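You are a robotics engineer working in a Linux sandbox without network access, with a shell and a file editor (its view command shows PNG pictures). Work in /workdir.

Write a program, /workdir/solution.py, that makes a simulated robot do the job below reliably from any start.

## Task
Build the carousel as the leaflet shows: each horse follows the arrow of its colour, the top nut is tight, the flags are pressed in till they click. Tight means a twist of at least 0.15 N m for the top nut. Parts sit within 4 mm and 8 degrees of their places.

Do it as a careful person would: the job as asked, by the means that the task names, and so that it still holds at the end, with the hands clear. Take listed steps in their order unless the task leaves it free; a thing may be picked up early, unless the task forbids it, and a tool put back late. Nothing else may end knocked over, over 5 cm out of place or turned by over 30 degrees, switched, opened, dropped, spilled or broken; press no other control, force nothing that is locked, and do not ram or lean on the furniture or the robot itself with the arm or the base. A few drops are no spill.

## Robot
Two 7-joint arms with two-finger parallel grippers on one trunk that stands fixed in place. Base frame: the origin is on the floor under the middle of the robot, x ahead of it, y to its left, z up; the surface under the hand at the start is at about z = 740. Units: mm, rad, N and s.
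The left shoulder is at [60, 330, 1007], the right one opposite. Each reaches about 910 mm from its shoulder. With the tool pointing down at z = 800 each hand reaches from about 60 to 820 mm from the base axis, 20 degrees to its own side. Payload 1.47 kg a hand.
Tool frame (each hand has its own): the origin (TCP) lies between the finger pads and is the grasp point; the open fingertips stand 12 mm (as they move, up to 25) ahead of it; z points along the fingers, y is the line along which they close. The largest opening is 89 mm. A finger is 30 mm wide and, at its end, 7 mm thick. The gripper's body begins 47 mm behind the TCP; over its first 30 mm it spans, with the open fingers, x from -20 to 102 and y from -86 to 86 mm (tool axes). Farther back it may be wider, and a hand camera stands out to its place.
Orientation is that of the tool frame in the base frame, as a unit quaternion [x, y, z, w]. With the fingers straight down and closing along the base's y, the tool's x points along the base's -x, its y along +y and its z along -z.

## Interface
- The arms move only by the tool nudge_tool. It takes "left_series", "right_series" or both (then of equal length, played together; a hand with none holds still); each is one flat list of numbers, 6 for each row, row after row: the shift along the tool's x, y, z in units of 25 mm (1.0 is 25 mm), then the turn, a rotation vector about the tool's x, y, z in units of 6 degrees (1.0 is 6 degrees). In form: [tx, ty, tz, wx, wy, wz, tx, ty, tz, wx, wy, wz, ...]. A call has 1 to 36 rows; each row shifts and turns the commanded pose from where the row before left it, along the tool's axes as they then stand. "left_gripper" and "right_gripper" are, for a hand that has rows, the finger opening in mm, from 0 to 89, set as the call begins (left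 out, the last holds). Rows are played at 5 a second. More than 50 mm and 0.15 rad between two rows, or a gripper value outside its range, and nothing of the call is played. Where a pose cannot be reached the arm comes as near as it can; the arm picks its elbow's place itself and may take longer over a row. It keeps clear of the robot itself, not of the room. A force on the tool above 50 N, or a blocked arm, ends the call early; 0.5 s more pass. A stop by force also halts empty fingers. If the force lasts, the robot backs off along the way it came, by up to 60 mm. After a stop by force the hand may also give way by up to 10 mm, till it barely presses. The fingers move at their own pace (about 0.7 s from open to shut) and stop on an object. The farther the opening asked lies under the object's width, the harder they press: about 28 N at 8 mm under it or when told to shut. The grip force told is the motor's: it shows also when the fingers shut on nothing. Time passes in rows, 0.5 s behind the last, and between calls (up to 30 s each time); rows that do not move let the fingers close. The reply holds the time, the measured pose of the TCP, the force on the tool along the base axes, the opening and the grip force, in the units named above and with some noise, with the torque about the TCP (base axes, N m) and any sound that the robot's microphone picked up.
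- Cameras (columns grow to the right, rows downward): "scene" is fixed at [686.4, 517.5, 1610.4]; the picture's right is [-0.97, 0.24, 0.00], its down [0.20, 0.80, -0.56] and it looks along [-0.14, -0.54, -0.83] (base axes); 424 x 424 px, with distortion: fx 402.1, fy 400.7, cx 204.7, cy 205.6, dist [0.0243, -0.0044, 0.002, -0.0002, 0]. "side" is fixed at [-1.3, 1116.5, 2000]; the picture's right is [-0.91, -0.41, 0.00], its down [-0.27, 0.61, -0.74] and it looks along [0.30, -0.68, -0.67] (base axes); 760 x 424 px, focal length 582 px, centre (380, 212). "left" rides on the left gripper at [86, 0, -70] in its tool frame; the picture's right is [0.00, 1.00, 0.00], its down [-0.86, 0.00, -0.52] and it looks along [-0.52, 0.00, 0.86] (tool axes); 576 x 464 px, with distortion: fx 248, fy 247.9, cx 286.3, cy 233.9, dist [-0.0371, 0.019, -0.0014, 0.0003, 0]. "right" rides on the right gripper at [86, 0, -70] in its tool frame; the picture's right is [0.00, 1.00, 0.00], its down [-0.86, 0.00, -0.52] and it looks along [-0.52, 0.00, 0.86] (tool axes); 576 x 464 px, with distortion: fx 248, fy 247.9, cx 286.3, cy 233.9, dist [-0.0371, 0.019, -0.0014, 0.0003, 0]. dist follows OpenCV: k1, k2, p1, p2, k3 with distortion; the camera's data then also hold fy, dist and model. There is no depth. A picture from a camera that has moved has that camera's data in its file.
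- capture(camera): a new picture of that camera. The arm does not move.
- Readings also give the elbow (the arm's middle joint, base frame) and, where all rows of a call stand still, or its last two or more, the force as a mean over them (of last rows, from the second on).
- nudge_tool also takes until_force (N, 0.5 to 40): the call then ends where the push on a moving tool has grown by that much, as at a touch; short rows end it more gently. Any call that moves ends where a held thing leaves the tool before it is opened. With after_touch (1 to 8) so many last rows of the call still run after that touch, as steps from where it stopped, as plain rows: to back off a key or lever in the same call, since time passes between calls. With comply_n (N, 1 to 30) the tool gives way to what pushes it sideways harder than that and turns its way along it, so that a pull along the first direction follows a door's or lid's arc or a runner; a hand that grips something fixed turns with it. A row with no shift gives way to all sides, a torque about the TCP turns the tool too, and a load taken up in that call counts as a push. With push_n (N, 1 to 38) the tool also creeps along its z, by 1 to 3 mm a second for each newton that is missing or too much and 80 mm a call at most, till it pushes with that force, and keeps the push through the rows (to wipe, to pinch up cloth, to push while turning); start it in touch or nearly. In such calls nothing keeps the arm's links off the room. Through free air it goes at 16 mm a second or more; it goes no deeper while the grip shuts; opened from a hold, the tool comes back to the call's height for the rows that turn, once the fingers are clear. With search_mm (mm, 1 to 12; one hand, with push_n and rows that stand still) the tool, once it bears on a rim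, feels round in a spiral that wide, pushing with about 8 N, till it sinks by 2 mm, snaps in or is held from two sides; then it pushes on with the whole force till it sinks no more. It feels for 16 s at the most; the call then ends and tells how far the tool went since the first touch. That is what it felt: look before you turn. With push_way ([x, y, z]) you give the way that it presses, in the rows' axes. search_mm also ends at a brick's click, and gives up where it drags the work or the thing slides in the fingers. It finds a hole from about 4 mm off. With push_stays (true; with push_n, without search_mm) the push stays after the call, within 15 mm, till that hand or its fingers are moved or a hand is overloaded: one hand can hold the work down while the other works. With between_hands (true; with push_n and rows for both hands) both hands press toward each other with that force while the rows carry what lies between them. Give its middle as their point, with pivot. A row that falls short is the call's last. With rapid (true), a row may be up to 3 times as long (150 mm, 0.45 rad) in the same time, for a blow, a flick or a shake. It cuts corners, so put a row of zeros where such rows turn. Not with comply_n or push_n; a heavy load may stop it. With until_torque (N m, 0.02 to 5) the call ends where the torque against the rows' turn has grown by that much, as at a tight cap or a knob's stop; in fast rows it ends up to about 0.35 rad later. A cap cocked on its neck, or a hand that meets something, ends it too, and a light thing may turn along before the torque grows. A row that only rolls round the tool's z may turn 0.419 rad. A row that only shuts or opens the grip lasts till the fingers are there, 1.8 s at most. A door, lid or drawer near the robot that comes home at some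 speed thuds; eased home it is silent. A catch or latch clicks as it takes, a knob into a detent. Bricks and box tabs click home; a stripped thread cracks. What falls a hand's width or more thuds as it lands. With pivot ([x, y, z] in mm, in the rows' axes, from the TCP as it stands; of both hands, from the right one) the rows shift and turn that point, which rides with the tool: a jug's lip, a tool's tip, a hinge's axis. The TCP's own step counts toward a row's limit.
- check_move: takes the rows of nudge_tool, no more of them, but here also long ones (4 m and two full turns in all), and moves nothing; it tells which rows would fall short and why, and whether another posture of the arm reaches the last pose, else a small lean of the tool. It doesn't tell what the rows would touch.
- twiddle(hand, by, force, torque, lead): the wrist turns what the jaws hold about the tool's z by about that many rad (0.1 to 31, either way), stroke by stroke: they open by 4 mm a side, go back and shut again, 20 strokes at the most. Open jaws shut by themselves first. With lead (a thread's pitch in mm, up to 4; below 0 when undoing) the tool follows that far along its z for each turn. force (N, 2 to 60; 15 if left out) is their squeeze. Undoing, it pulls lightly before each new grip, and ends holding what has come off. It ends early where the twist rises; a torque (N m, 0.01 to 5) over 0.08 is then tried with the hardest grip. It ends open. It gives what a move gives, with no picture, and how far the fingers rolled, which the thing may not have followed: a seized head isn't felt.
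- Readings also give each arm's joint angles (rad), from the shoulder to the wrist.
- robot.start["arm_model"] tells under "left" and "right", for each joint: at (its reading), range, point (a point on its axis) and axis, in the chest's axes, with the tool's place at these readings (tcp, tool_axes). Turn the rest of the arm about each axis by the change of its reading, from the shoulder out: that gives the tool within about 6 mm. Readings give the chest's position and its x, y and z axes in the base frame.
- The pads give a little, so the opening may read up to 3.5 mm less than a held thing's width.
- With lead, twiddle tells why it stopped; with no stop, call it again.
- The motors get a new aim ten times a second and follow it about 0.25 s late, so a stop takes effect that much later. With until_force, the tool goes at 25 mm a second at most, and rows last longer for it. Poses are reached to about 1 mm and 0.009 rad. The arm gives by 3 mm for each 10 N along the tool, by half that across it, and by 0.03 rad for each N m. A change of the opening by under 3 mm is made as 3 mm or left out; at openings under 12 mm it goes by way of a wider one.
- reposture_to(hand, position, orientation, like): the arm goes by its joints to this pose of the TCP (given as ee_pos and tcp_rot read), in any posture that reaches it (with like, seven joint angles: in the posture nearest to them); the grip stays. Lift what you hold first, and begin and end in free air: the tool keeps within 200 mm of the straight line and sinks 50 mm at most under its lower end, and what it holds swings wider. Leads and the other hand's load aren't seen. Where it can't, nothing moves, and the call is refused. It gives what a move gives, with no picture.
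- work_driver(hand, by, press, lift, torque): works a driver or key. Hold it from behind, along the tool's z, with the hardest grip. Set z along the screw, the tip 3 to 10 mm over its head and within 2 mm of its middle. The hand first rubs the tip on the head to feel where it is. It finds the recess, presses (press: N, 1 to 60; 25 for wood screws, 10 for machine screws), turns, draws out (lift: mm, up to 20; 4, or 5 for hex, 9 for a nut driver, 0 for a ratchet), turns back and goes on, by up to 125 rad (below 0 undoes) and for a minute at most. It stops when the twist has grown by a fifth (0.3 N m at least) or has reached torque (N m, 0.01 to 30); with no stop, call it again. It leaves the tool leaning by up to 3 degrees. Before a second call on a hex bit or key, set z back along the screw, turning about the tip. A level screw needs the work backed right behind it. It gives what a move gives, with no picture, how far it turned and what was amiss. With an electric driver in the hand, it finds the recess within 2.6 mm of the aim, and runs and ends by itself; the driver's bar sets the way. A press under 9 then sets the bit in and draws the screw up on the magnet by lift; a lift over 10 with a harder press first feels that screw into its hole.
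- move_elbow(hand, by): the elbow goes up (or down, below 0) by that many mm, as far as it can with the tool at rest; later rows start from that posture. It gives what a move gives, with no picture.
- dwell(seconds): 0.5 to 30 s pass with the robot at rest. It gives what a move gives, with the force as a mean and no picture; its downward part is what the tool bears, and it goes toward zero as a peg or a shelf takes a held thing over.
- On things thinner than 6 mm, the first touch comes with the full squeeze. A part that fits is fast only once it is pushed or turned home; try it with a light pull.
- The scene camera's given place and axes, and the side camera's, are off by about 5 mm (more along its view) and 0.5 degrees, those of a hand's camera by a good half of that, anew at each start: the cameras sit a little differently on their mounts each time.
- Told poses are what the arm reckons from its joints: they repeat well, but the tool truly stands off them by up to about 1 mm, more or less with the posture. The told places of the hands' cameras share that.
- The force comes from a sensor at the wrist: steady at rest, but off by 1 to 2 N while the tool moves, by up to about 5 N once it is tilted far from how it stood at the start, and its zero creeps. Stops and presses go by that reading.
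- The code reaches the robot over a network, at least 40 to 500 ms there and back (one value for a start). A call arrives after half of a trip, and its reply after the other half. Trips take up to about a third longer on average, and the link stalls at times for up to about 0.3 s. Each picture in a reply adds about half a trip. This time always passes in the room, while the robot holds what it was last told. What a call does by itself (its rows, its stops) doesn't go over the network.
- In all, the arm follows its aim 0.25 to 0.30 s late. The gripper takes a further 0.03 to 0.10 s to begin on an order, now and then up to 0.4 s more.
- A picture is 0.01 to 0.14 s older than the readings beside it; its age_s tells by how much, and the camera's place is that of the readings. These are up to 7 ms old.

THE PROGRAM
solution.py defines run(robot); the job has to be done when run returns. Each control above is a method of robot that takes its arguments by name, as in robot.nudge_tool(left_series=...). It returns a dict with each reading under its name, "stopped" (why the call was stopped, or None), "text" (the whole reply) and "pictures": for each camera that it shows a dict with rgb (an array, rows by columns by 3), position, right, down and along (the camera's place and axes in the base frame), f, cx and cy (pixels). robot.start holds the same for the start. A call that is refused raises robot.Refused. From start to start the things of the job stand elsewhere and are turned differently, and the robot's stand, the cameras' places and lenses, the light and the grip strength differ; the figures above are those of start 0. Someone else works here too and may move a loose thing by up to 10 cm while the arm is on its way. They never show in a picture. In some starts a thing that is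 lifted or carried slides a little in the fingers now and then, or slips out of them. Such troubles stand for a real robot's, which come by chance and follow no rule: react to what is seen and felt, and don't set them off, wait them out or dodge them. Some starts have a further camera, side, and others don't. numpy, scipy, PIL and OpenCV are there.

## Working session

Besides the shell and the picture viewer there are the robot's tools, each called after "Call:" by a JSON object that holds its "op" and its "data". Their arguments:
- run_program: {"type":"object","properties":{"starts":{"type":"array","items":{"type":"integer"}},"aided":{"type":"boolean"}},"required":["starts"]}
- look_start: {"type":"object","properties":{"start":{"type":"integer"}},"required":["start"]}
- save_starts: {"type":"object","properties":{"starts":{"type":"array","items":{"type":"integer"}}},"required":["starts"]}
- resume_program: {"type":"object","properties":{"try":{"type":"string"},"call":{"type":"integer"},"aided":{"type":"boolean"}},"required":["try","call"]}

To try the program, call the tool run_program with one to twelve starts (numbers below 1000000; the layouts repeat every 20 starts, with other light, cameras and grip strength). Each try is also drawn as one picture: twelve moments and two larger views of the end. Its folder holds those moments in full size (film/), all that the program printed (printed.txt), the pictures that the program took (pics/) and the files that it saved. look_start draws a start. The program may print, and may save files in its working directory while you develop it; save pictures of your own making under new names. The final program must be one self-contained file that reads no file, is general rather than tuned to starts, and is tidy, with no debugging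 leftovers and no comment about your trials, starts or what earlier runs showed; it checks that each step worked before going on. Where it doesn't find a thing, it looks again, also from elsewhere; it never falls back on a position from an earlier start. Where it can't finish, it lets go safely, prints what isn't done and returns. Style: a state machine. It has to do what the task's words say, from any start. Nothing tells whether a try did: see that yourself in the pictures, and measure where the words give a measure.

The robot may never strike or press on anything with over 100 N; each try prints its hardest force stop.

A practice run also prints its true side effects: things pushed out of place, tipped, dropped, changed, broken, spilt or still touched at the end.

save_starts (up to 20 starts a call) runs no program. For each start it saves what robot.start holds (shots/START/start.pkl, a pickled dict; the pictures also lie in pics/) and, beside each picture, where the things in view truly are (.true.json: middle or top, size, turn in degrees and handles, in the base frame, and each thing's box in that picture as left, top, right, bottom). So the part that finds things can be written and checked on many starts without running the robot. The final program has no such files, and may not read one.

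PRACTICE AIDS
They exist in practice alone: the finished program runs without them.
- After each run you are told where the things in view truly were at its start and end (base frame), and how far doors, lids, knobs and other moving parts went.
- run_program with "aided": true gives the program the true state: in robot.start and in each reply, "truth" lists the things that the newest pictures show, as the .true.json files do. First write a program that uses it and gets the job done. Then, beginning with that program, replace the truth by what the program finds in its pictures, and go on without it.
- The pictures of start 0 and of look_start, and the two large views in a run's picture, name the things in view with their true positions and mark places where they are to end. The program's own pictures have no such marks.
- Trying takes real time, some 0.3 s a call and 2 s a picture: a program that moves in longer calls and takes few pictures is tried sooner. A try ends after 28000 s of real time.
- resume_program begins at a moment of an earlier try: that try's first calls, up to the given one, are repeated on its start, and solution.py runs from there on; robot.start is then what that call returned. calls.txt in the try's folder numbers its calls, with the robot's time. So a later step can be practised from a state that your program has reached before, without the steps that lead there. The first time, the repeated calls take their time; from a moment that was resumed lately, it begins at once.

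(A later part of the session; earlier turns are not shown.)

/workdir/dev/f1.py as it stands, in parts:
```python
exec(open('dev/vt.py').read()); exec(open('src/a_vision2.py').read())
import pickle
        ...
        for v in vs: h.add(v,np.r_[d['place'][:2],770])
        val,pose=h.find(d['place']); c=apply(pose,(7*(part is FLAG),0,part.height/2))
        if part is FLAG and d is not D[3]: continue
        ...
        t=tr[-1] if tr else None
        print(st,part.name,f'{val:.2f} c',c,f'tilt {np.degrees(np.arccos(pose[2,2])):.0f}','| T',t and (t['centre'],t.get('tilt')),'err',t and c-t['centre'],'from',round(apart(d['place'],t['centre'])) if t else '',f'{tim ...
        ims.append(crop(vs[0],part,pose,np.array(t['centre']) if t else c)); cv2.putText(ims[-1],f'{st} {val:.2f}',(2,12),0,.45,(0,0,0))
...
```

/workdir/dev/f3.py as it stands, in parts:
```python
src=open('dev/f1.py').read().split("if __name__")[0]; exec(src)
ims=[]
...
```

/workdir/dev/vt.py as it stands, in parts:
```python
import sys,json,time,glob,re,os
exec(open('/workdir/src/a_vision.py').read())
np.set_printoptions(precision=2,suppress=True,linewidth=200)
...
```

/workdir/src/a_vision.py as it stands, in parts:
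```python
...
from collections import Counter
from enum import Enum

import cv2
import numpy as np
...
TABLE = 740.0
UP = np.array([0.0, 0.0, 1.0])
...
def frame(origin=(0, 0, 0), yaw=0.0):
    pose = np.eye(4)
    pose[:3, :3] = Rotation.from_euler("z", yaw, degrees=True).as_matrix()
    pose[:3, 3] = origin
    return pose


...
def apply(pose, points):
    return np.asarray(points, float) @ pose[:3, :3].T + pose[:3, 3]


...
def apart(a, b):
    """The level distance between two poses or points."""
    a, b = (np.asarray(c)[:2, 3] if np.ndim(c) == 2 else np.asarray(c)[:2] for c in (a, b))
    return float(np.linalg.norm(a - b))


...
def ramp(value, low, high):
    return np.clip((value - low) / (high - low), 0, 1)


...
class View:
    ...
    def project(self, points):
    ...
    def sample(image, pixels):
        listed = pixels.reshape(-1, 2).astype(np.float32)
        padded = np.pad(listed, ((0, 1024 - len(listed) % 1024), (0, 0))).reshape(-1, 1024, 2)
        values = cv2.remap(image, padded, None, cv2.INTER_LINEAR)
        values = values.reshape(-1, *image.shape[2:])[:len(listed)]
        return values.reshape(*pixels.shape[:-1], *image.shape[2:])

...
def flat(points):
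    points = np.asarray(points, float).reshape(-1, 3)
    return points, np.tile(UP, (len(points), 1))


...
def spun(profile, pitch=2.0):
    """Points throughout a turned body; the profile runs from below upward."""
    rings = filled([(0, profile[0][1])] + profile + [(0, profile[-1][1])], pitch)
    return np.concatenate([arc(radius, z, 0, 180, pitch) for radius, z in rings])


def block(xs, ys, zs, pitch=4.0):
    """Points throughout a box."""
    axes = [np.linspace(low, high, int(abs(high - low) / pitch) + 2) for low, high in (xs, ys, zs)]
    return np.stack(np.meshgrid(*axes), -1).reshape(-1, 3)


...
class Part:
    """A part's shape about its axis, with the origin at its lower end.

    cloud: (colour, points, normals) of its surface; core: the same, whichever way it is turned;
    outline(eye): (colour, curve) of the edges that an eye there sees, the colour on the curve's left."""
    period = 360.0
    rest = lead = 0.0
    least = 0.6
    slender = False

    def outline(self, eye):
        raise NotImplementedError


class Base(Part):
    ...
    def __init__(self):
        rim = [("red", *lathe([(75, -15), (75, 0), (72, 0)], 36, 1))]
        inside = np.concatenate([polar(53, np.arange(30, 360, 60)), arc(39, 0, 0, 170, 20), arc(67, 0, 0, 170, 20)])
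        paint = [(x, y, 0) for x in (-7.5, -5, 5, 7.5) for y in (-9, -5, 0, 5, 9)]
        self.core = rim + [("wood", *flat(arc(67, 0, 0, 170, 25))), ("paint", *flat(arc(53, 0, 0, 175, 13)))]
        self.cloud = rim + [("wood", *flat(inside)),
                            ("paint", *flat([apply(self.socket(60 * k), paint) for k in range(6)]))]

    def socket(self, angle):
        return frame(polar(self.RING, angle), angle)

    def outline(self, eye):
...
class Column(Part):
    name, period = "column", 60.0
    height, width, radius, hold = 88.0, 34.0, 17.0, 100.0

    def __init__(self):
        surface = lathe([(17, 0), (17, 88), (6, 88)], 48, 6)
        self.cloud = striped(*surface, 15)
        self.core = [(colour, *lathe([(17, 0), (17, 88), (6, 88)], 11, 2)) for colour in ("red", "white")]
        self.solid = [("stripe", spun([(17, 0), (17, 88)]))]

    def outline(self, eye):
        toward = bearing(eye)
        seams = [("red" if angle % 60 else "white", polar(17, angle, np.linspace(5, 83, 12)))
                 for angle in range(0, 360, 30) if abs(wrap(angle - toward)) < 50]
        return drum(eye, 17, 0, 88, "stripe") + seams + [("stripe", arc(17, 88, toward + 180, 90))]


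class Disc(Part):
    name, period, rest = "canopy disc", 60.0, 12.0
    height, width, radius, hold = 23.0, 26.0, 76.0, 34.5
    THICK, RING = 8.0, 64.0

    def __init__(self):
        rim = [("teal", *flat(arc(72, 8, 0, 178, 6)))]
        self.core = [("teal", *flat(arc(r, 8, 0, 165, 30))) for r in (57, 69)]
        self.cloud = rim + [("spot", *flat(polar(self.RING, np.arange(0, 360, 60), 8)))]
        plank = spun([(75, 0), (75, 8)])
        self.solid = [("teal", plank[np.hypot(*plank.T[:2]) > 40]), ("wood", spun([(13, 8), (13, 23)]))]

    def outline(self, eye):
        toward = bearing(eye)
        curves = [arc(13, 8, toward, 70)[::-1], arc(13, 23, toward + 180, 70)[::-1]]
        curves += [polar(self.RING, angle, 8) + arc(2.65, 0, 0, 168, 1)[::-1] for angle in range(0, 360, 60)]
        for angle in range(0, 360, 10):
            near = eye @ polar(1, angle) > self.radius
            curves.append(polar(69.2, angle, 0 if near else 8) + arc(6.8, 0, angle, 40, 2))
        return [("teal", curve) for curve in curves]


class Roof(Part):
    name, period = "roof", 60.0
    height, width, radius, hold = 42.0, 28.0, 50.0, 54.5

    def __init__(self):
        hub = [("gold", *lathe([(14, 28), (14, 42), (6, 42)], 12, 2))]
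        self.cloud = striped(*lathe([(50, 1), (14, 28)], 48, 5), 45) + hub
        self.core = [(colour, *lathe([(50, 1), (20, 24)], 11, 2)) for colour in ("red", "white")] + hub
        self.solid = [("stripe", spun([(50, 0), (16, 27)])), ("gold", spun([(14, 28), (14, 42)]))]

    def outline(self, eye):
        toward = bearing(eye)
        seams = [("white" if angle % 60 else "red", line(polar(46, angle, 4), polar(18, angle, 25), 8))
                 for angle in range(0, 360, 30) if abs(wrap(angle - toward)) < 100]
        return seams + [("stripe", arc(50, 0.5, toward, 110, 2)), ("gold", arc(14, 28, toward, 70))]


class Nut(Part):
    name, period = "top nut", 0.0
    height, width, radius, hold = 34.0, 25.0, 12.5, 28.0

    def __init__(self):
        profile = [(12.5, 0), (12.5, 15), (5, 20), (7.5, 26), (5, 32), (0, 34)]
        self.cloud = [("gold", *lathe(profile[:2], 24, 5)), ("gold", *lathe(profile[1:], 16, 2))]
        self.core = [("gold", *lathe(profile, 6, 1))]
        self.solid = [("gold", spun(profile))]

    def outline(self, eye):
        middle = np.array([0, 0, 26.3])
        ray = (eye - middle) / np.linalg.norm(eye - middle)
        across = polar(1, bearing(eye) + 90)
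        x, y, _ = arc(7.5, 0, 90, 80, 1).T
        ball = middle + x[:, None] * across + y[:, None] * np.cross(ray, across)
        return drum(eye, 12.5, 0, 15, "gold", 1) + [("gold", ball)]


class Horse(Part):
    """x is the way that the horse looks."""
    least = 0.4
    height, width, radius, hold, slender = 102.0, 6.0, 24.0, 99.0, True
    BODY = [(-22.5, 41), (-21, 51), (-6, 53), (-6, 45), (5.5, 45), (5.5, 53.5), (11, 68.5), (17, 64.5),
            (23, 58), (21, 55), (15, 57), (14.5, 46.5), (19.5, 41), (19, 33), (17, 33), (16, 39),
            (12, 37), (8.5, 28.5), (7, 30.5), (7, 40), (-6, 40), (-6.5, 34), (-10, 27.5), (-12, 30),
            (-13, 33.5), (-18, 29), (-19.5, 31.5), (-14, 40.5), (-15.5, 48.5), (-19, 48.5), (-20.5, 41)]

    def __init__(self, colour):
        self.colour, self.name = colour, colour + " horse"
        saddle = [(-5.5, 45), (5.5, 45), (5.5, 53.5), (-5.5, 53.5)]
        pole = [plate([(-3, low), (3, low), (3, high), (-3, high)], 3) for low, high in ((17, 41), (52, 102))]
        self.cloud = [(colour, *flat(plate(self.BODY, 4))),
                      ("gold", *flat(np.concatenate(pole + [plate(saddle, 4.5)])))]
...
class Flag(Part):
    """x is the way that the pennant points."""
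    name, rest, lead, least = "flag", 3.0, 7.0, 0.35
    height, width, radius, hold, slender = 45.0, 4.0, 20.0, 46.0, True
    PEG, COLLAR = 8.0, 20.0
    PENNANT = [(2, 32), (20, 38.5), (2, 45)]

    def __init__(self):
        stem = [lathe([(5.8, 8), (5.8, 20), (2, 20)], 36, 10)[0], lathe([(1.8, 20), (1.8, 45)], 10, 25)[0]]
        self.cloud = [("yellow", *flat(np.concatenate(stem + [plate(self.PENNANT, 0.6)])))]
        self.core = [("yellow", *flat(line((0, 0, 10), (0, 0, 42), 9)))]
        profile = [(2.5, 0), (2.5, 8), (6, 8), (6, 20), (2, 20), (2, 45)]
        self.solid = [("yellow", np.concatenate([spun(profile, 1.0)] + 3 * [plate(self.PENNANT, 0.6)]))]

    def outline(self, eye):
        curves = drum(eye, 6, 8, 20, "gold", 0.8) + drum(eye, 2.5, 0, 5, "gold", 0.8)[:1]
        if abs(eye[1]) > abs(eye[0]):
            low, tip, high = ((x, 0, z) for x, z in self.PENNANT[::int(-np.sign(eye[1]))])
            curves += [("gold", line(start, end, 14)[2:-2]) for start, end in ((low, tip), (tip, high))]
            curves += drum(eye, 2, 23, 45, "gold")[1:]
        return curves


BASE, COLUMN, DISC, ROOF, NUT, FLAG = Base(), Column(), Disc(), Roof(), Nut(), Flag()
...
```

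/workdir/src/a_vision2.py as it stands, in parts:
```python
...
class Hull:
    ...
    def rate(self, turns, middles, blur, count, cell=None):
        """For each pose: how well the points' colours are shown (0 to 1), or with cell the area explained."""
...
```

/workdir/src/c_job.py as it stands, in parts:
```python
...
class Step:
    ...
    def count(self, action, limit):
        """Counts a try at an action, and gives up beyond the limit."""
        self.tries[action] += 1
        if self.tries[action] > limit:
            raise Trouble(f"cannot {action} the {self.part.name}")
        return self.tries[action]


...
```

View /workdir/v/a.png

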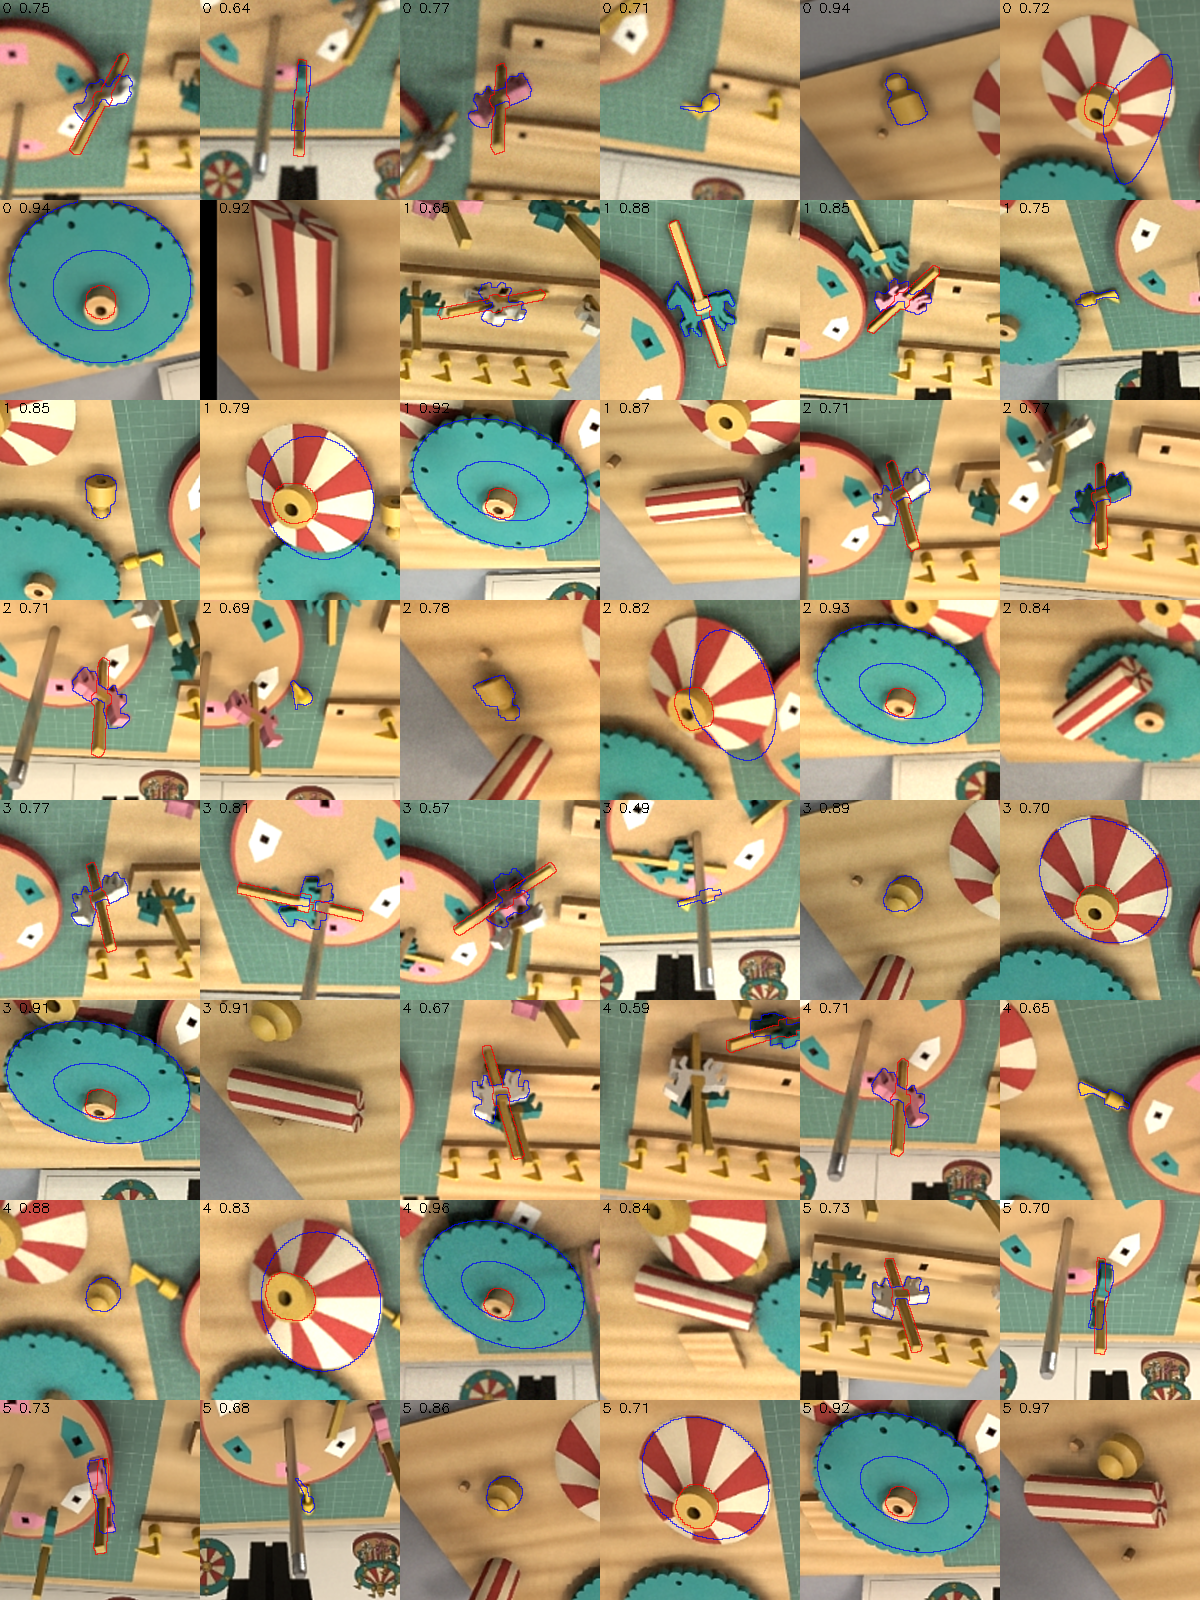

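```bash
cd /workdir && grep -h -A9 "== SURVEY" runs/018_start{4,6}/log.txt | head -0; grep -h "^    flag \|^    .* horse \[" runs/018_start{4,6,7}/log.txt | cut -c1-170; python3 - <<'E'
def rep(a,b):
    global s
    assert s.count(a)==1,a
    s=s.replace(a,b)
p='src/a_vision.py'; s=open(p).read()
rep('''    outline(eye): (colour, curve) of the edges that an eye there sees, the colour on the curve's left."""
    period = 360.0
    rest = lead = 0.0
    least = 0.6
    slender = False
''','''    solid: (colour, points) throughout it; stand: points on the rack or dowel that it comes on;
    pinches: (height, width) where it may be taken when it has fallen; foot: the radius that it stands on;
    outline(eye): (colour, curve) of the edges that an eye there sees, the colour on the curve's left."""
    period = 360.0
    rest = lead = 0.0
    least = 0.6
    slender = False
    stand = np.zeros((0, 3))
''')
rep('''                            ("paint", *flat([apply(self.socket(60 * k), paint) for k in range(6)]))]
''','''                            ("paint", *flat([apply(self.socket(60 * k), paint) for k in range(6)]))]
        self.solid = [("wood", np.concatenate([spun([(76, -1.5), (76, 0.5)]), spun([(4, 0), (4, self.ROD)])]))]
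''')
rep('''    height, width, radius, hold = 88.0, 34.0, 17.0, 100.0
''','''    height, width, radius, hold = 88.0, 34.0, 17.0, 100.0
    pinches, foot, grain, stand = ((74, 34), (44, 34)), 17.0, 4.5, spun([(4, 0), (4, 14)])
''')
rep('''    height, width, radius, hold = 23.0, 26.0, 76.0, 34.5
''','''    height, width, radius, hold = 23.0, 26.0, 76.0, 34.5
    pinches, foot, grain = ((18, 26),), 13.0, 9.0
''')
rep('''    height, width, radius, hold = 42.0, 28.0, 50.0, 54.5
''','''    height, width, radius, hold = 42.0, 28.0, 50.0, 54.5
    pinches, foot, grain = ((37, 28),), 14.0, 6.0
''')
rep('''        self.solid = [("stripe", spun([(50, 0), (16, 27)])), ("gold", spun([(14, 28), (14, 42)]))]
''','''        cone = spun([(50, 0), (14, 28)])
        self.solid = [("stripe", cone[np.hypot(*cone.T[:2]) > 28]), ("gold", spun([(14, 28), (14, 42)]))]
''')
rep('''    height, width, radius, hold = 34.0, 25.0, 12.5, 28.0
''','''    height, width, radius, hold = 34.0, 25.0, 12.5, 28.0
    pinches, foot, grain, stand = ((12, 25), (7, 25)), 12.5, 2.0, spun([(4, 0), (4, 10)])
''')
rep('''    height, width, radius, hold, slender = 102.0, 6.0, 24.0, 99.0, True
''','''    height, width, radius, hold, slender = 102.0, 6.0, 24.0, 99.0, True
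    pinches, foot, grain = ((88, 6), (80, 6), (96, 6), (11, 6)), 3.0, 2.8
    stand = block((-40, 40), (-11, 11), (18, 18), 2)
''')
rep('''    height, width, radius, hold, slender = 45.0, 4.0, 20.0, 46.0, True
''','''    height, width, radius, hold, slender = 45.0, 4.0, 20.0, 46.0, True
    pinches, foot, grain = ((18, 12), (14, 12)), 2.5, 1.3
    stand = block((-22, 22), (-8, 8), (8, 8), 2)
''')
rep("from enum import Enum\n","from enum import Enum\nfrom itertools import islice, product\n")
open(p,'w').write(s)
open('src/a_vision2.py','w').write('''

# ---------------------------------------------------------------- finding a part that has fallen

UNSEEN = 0.35


def disk(size):
    return cv2.getStructuringElement(cv2.MORPH_ELLIPSE, (int(size) | 1,) * 2)


def standing_out(image, size):
    """What is left of a map without its areas wider than size."""
    return image - cv2.morphologyEx(cv2.blur(image, (3, 3)), cv2.MORPH_OPEN, disk(size))


class Hull:
    """Finds a part in any attitude, by how much of its colours it explains in several views.

    Poses are handled in swarms: their turns, and the places of the part's middle."""

    def __init__(self, part, known):
        self.part, self.known, self.sights = part, known, []
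        self.random = np.random.default_rng(0)
        self.middle = np.concatenate([points for _, points in part.solid]).mean(0)
        self.samples = [self.random.permutation(points) - self.middle for _, points in part.solid]

    def add(self, view, place):
        """Takes in a view of a place, but for what the fingers and the known parts may hide in it."""
        hidden = view.maps["dark"]
        for other, pose in self.known:
            for colour, points in other.solid:
                mask = np.zeros_like(hidden)
                columns, rows = np.clip(view.project(apply(pose, points)), 0, np.array(mask.shape[::-1]) - 1).T
                mask[rows.astype(int), columns.astype(int)] = 1
                hidden = np.maximum(hidden, cv2.dilate(mask, disk(7)) * cv2.dilate(view.maps[colour], disk(5)))
        scale, images = view.focal[0] / np.linalg.norm(view.eye - place), []
        for colour, _ in self.part.solid:
            image = view.maps[colour]
            if colour == "stripe":
                image = image * cv2.dilate(cv2.erode(view.maps["red"], disk(3)), disk(0.6 * self.part.radius * scale + 6))
            elif colour == "gold" and self.part.slender:
                image = ramp(standing_out(view.maps["warmth"], 15 * scale), 0.03, 0.2)
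            elif self.part.slender:
                image = standing_out(image, 36 * scale)
            images.append(((image - UNSEEN) * (1 - hidden)).astype(np.float32))
        self.sights.append((view, images))

    def shown(self, turns, middles, blur, count):
        """For each colour and view: the view, the pixels of that many points and their evidence."""
        for group, samples in enumerate(self.samples):
            points = middles[:, None] + samples[:count] @ turns.as_matrix().transpose(0, 2, 1)
            for view, images in self.sights:
                pixels = view.project(points)
                values = view.sample(cv2.GaussianBlur(images[group], (0, 0), blur), pixels)
                yield view, pixels, np.where(points[..., 2] > TABLE - 2, values, -UNSEEN)

    def share(self, turns, middles, blur, count=50):
        """For each pose: how well the views show its points in their colours, from 0 to 1."""
        means = [values.mean(1) + UNSEEN for _, _, values in self.shown(turns, middles, blur, count)]
        means = np.reshape(means, (len(self.samples), len(self.sights), -1)).mean(1)
        return np.prod(np.maximum(means, 1e-3), axis=0) ** (1 / len(means))

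    def area(self, turns, middles, blur):
        """For each pose: the evidence summed over its silhouettes, each small cell of them counted once."""
        total = np.zeros(len(middles))
        for view, pixels, values in self.shown(turns, middles, blur, 400):
            sizes = view.focal[0] * self.part.grain / ((middles - view.eye) @ view.camera[:3, 2])
            cells = ((pixels - pixels[:, :1]) / sizes[:, None, None] + 0.5) // 1 % 48 @ [1, 48]
            cells = cells.astype(int) + 48 * 48 * np.arange(len(middles))[:, None]
            total += np.sum(values / np.bincount(cells.ravel())[cells], axis=1)
        return total

    def anneal(self, rate, turns, middles, steps, brood):
        """Lets the best poses breed, in ever smaller steps. Gives the best rating and the last parents."""
        swing = np.r_[[2.4 / max(self.part.height, 2 * self.part.radius)] * 2, 0.16]
        for step in steps:
            parents = self.random.integers(len(middles), size=brood)
            sizes = step * self.random.uniform(0.1, 1, (brood, 1))
            turns = turns[parents] * Rotation.from_rotvec(self.random.normal(size=(brood, 3)) * sizes * swing)
            middles = middles[parents] + self.random.normal(size=(brood, 3)) * sizes
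            values = rate(turns, middles, 0.3 + 0.3 * step)
            best = np.argsort(-values)[:brood // 25]
            turns, middles = turns[best], middles[best]
        return values.max(), turns, middles

    def best(self, guesses):
        """The best pose about these (turn, middle), whatever their roll, after its share."""
        rolls = Rotation.from_rotvec(np.linspace(0, 2 * np.pi, 25)[:, None] * UP)
        found = []
        for turn, middle in guesses:
            middles = np.tile(middle, (len(rolls), 1))
            kept = np.argsort(-self.area(turn * rolls, middles, 1.2))[:8]
            found.append(self.anneal(self.area, (turn * rolls)[kept], middles[kept], (3, 2.5, 2, 1.5, 1), 200))
        _, turns, middles = max(found, key=lambda item: item[0] * (item[1][0].apply(UP)[2] > -0.75))
        _, turns, middles = self.anneal(self.area, turns, middles, np.geomspace(1.5, 0.4, 6), 200)
        pose = frame(middles.mean(0))
        pose[:3, :3] = turns[0].as_matrix()
        return float(self.share(turns, middles, 0.5, 400).mean()), pose @ frame(-self.middle)

    def refine(self, pose, either_end=False):
        turn, middle = Rotation.from_matrix(pose[:3, :3]), apply(pose, self.middle)
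        flips = (0, 180) if either_end else (0,)
        return self.best([(turn * Rotation.from_euler("x", flip, degrees=True), middle) for flip in flips])

    def find(self, place):
        """The best pose within some 200 mm of a place, after its share."""
        cells = block((-200, 200), (-200, 200), (0, 140), 4) + np.r_[place[:2], TABLE + 2]
        odds = np.mean([view.sample(images[0], view.project(cells)) for view, images in self.sights], axis=0)
        odds = np.maximum(odds + 0.2, 1e-3).astype(float) ** 5
        odds *= np.exp(-np.sum((cells - place)[:, :2] ** 2, axis=1) / 130 ** 2)
        angles = self.random.uniform((0, -25, 0), (360, 125, 360), (40000, 3))
        turns = Rotation.from_euler("ZYZ", np.maximum(angles, 0), degrees=True)
        inner = self.random.choice(self.samples[0], len(turns))
        middles = self.random.choice(cells, len(turns), p=odds / odds.sum()) - turns.apply(inner)
        values, axes, found = self.share(turns, middles, 2.0, 25), turns.apply(UP), []
        for _ in range(14):
            lead = np.argmax(values)
            alike = (np.linalg.norm(middles - middles[lead], axis=1) < 30) & (axes @ axes[lead] > 0.7)
            best = np.argsort(-values * alike)[:12]
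            found.append(self.anneal(self.share, turns[best], middles[best], (5, 3.5, 2.5), 500))
            values[alike] = 0
        found.sort(key=lambda item: -item[0])
        return self.best([(turns[0], middles[0]) for _, turns, middles in found[:5]])
''')
p='dev/f1.py'; s=open(p).read()
rep("val,pose=h.find(d['place']);","val,pose=h.find(d['place']); val,pose=h.refine(pose,True);")
rep("""print(st,part.name,f'{val:.2f} c',c,f'tilt {np.degrees(np.arccos(pose[2,2])):.0f}','| T',t and (t['centre'],t.get('tilt')),'err',t and c-t['centre'],'from',round(apart(d['place'],t['centre'])) if t else '',f'{time.time()-t0:.1f}s',flush=True)""",
"""print(st,part.name[:5],f'{val:.2f} {np.degrees(np.arccos(pose[2,2])):.0f}/{t and t.get("tilt")}',t and (c-t['centre']).round(),f'{time.time()-t0:.0f}s',end=' | ' if part is not COLUMN else '\\n',flush=True)""")
open(p,'w').write(s)
E
(python3 dev/f1.py 0,1,2 > /tmp/o1 2>&1 &  python3 dev/f1.py 3,4,5 > /tmp/o2 2>&1; wait); cat /tmp/o1 /tmp/o2 | tr -s ' '
```

```text
      T teal horse [483.0, 255.0, 800.0] -90.0 0
    pink horse [(481, 176, -90), (483, 335, -93)]
    teal horse [(567, 175, -90), (481, 256, -93)]
    white horse [(568, 335, -87), (569, 255, -87)]
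    flag [(657, 265, -90), (659, 307, -95), (659, 349, -93), (657, 224, -90), (656, 182, -86), (656, 141, -88)]
      T white horse [568.0, 255.0, 800.0] -90.0 0
      T white horse [568.0, 255.0, 800.0] -90.0 0
      T white horse [572.0, -25.0, 935.0] -30.0 0
      T white horse [572.0, -26.0, 852.0] -30.0 1
      T white horse [572.0, -26.0, 804.0] -30.0 0
      T teal horse [568.0, 175.0, 800.0] -90.0 0
      T teal horse [568.0, 175.0, 800.0] -90.0 0
      T teal horse [624.0, -25.0, 936.0] 30.0 0
      T teal horse [625.0, -25.0, 853.0] 30.0 1
      T teal horse [625.0, -26.0, 804.0] 30.0 0
      T pink horse [483.0, 175.0, 800.0] -90.0 0
      T pink horse [483.0, 175.0, 800.0] -90.0 0
      T pink horse [650.0, 20.0, 936.0] 90.0 0
      T pink horse [651.0, 20.0, 853.0] 90.0 1
      T pink horse [651.0, 20.0, 804.0] 90.0 0
      T white horse [568.0, 335.0, 800.0] -90.0 0
      T white horse [568.0, 335.0, 800.0] -90.0 0
      T white horse [625.0, 65.0, 936.0] 149.0 0
      T white horse [625.0, 65.0, 852.0] 149.0 1
      T white horse [625.0, 65.0, 804.0] 149.0 0
      T teal horse [483.0, 255.0, 800.0] -90.0 0
      T teal horse [483.0, 255.0, 800.0] -90.0 0
      T teal horse [573.0, 67.0, 936.0] -151.0 0
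      T teal horse [571.0, 65.0, 852.0] -150.0 0
      T teal horse [572.0, 66.0, 804.0] -150.0 0
      T pink horse [483.0, 335.0, 800.0] -90.0 0
      T pink horse [483.0, 335.0, 800.0] -90.0 0
      T pink horse [545.0, 21.0, 935.0] -90.0 0
      T pink horse [546.0, 19.0, 852.0] -91.0 0
      T pink horse [545.0, 20.0, 804.0] -90.0 0
      T white horse [572.0, -26.0, 804.0] -30.0 0
      T teal horse [625.0, -26.0, 804.0] 30.0 0
      T white horse [572.0, -26.0, 804.0] -30.0 0
      T teal horse [625.0, -26.0, 804.0] 30.0 0
      T white horse [572.0, -26.0, 804.0] -30.0 0
      T teal horse [625.0, -26.0, 804.0] 30.0 0
      T white horse [560.0, -31.0, 804.0] -38.0 0
      T white horse [560.0, -31.0, 804.0] -38.0 0
      T white horse [560.0, -31.0, 804.0] -38.0 0
      T white horse [560.0, -31.0, 804.0] -37.0 0
      T teal horse [613.0, -38.0, 804.0] 23.0 0
      T teal horse [613.0, -38.0, 804.0] 23.0 0
      T teal horse [613.0, -38.0, 804.0] 23.0 0
      T teal horse [613.0, -38.0, 804.0] 23.0 0
      T pink horse [645.0, 4.0, 804.0] 83.0 0
      T pink horse [645.0, 4.0, 804.0] 83.0 0
      T pink horse [645.0, 4.0, 804.0] 83.0 0
      T white horse [624.0, 53.0, 804.0] 142.0 0
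      T white horse [624.0, 53.0, 804.0] 142.0 0
      T white horse [625.0, 53.0, 804.0] 142.0 0
      T teal horse [572.0, 60.0, 804.0] -157.0 0
      T teal horse [572.0, 60.0, 804.0] -157.0 0
      T teal horse [572.0, 60.0, 804.0] -157.0 0
      T teal horse [572.0, 60.0, 804.0] -158.0 0
      T pink horse [540.0, 18.0, 804.0] -98.0 0
      T pink horse [540.0, 18.0, 804.0] -98.0 0
      T pink horse [540.0, 17.0, 804.0] -98.0 0
      T teal horse [483.0, 255.0, 800.0] -90.0 0
    pink horse [(483, 335, -93), (483, 176, -93)]
    teal horse [(568, 176, -90), (483, 256, -87)]
    white horse [(567, 335, -87), (568, 256, -90)]
    flag [(657, 349, -102), (657, 266, -95), (657, 307, -93), (657, 183, -90), (656, 224, -86), (657, 141, -78)]
      T white horse [568.0, 255.0, 800.0] -90.0 0
      T white horse [568.0, 255.0, 800.0] -90.0 0
      T white horse [571.0, -27.0, 936.0] -30.0 0
      T white horse [572.0, -26.0, 852.0] -30.0 0
      T white horse [572.0, -26.0, 804.0] -30.0 0
      T teal horse [568.0, 175.0, 800.0] -90.0 0
      T teal horse [568.0, 175.0, 800.0] -90.0 0
      T teal horse [625.0, -25.0, 935.0] 30.0 0
      T teal horse [624.0, -25.0, 852.0] 30.0 1
      T teal horse [624.0, -26.0, 804.0] 30.0 0
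      T pink horse [483.0, 175.0, 800.0] -90.0 0
      T pink horse [483.0, 175.0, 800.0] -90.0 0
      T pink horse [649.0, 20.0, 936.0] 89.0 0
      T pink horse [651.0, 20.0, 852.0] 90.0 1
      T pink horse [651.0, 21.0, 804.0] 90.0 2
      T white horse [568.0, 335.0, 800.0] -90.0 0
      T white horse [568.0, 335.0, 800.0] -90.0 0
      T white horse [623.0, 65.0, 936.0] 150.0 0
      T white horse [624.0, 66.0, 853.0] 150.0 1
      T white horse [625.0, 66.0, 804.0] 150.0 0
      T teal horse [483.0, 255.0, 800.0] -90.0 0
      T teal horse [483.0, 255.0, 800.0] -90.0 0
      T teal horse [571.0, 66.0, 936.0] -150.0 0
      T teal horse [571.0, 64.0, 853.0] -150.0 1
      T teal horse [572.0, 66.0, 804.0] -150.0 0
      T pink horse [483.0, 335.0, 800.0] -90.0 0
      T pink horse [483.0, 335.0, 800.0] -90.0 0
      T pink horse [545.0, 21.0, 936.0] -90.0 0
      T pink horse [545.0, 20.0, 853.0] -90.0 1
      T pink horse [545.0, 21.0, 804.0] -90.0 0
      T white horse [572.0, -26.0, 804.0] -30.0 0
      T teal horse [624.0, -26.0, 804.0] 30.0 0
      T white horse [572.0, -26.0, 804.0] -30.0 0
      T teal horse [624.0, -26.0, 804.0] 30.0 0
      T white horse [572.0, -26.0, 804.0] -30.0 0
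      T teal horse [625.0, -26.0, 804.0] 30.0 0
      T white horse [569.0, -29.0, 804.0] -33.0 0
      T white horse [569.0, -29.0, 804.0] -33.0 0
      T white horse [569.0, -29.0, 804.0] -33.0 0
      T teal horse [621.0, -32.0, 804.0] 27.0 0
      T teal horse [621.0, -32.0, 804.0] 27.0 0
      T teal horse [622.0, -32.0, 804.0] 27.0 0
      T pink horse [651.0, 13.0, 804.0] 87.0 0
      T pink horse [651.0, 13.0, 804.0] 87.0 0
      T pink horse [651.0, 13.0, 804.0] 87.0 0
      T pink horse [651.0, 13.0, 804.0] 87.0 0
      T pink horse [651.0, 13.0, 804.0] 87.0 0
      T white horse [626.0, 60.0, 804.0] 147.0 0
      T white horse [626.0, 60.0, 804.0] 147.0 0
      T white horse [627.0, 60.0, 804.0] 147.0 0
      T teal horse [574.0, 63.0, 804.0] -153.0 0
      T teal horse [574.0, 63.0, 804.0] -153.0 0
      T teal horse [574.0, 63.0, 804.0] -153.0 0
      T pink horse [545.0, 19.0, 804.0] -93.0 0
      T pink horse [545.0, 19.0, 804.0] -93.0 0
      T pink horse [545.0, 19.0, 804.0] -93.0 0
      T teal horse [483.0, 255.0, 800.0] -90.0 0
    pink horse [(482, 334, -93), (482, 176, -90)]
    teal horse [(568, 175, -90), (481, 255, -90)]
    white horse [(568, 334, -90), (568, 255, -87)]
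    flag [(657, 307, -95), (657, 348, -98), (657, 265, -100), (658, 223, -98), (657, 140, 170), (656, 182, -87)]
      T white horse [568.0, 255.0, 800.0] -90.0 0
      T white horse [568.0, 255.0, 800.0] -90.0 0
      T white horse [571.0, -24.0, 929.0] -31.0 0
      T white horse [572.0, -25.0, 852.0] -30.0 1
      T white horse [572.0, -26.0, 854.0] -30.0 1
      T white horse [571.0, -26.0, 804.0] -30.0 0
      T teal horse [568.0, 175.0, 800.0] -90.0 0
      T teal horse [568.0, 175.0, 800.0] -90.0 0
      T teal horse [623.0, -26.0, 935.0] 30.0 0
      T teal horse [623.0, -25.0, 852.0] 30.0 1
      T teal horse [625.0, -26.0, 804.0] 30.0 0
      T pink horse [483.0, 175.0, 800.0] -90.0 0
      T pink horse [483.0, 175.0, 800.0] -90.0 0
      T pink horse [649.0, 19.0, 935.0] 90.0 0
      T pink horse [651.0, 19.0, 854.0] 90.0 1
      T pink horse [650.0, 19.0, 851.0] 90.0 1
      T pink horse [650.0, 19.0, 851.0] 90.0 1
      T pink horse [651.0, 20.0, 804.0] 90.0 0
      T white horse [568.0, 335.0, 800.0] -90.0 0
      T white horse [568.0, 335.0, 800.0] -90.0 0
      T white horse [562.0, 267.0, 786.0] -96.0 81
0 white 0.76 29/31 [ 1. -1. 1.] 16s | 0 teal 0.64 1/0 [-0. -0. 1.] 16s | 0 pink 0.77 1/0 [ 0. -1. 1.] 13s | 0 flag 0.71 128/112 [ 2. -1. 2.] 7s | 0 top n 0.93 112/109 [-2. 0. -3.] 7s | 0 roof 0.76 2/0 [-1. 0. 3.] 12s | 0 canop 0.94 3/0 [-0. -0. -2.] 12s | 0 colum 0.78 89/90 [-1. 5. 6.] 7s
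1 white 0.63 108/110 [ 1. -2. 2.] 12s | 1 teal 0.88 91/90 [ 1. -0. 1.] 12s | 1 pink 0.85 95/96 [-1. -0. 2.] 12s | 1 flag 0.76 88/90 [-1. -3. -3.] 7s | 1 top n 0.86 89/86 [-0. -0. -1.] 6s | 1 roof 0.85 13/13 [-1. -1. 0.] 11s | 1 canop 0.91 6/6 [-0. -1. -2.] 12s | 1 colum 0.73 87/90 [-0. -3. 1.] 8s
2 white 0.71 0/0 [-0. 0. 0.] 13s | 2 teal 0.77 2/0 [-0. 0. -1.] 12s | 2 pink 0.71 0/0 [-0. 0. -0.] 12s | 2 flag 0.70 34/62 [-7. -1. -9.] 7s | 2 top n 0.78 83/86 [-0. -0. -1.] 6s | 2 roof 0.84 12/12 [-1. -1. -1.] 14s | 2 canop 0.94 5/7 [-0. -0. -2.] 14s | 2 colum 0.70 97/84 [ 2. -2. 1.] 7s
3 white 0.76 0/0 [ 1. -1. 1.] 17s | 3 teal 0.81 91/90 [0. 1. 1.] 15s | 3 pink 0.60 80/81 [-0. -0. -1.] 13s | 3 flag 0.47 79/90 [-0. -1. -4.] 8s | 3 top n 0.89 4/0 [-0. -0. -0.] 8s | 3 roof 0.77 4/0 [-1. 0. -0.] 12s | 3 canop 0.91 13/14 [ 0. -1. -2.] 11s | 3 colum 0.72 87/90 [-1. -2. 1.] 8s
4 white 0.67 20/19 [-1. 0. -2.] 15s | 4 teal 0.59 110/7 [-53. 59. -31.] 11s | 4 pink 0.71 1/0 [-0. -1. -0.] 12s | 4 flag 0.66 83/90 [-1. 0. -5.] 6s | 4 top n 0.89 9/0 [-1. -1. -2.] 8s | 4 roof 0.86 27/26 [-1. -0. -2.] 11s | 4 canop 0.95 13/13 [ 0. -1. -3.] 11s | 4 colum 0.71 92/90 [-2. -2. -1.] 7s
5 white 0.73 3/3 [-0. 0. -0.] 14s | 5 teal 0.70 0/0 [-0. -0. -1.] 11s | 5 pink 0.74 0/0 [-0. 0. -1.] 10s | 5 flag 0.67 78/90 [-1. 3. -6.] 6s | 5 top n 0.87 5/0 [ 0. -1. -2.] 7s | 5 roof 0.79 4/0 [-1. -1. -1.] 11s | 5 canop 0.93 3/3 [ 0. -0. -3.] 13s | 5 colum 0.82 89/90 [-1. -5. 2.] 8s
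```

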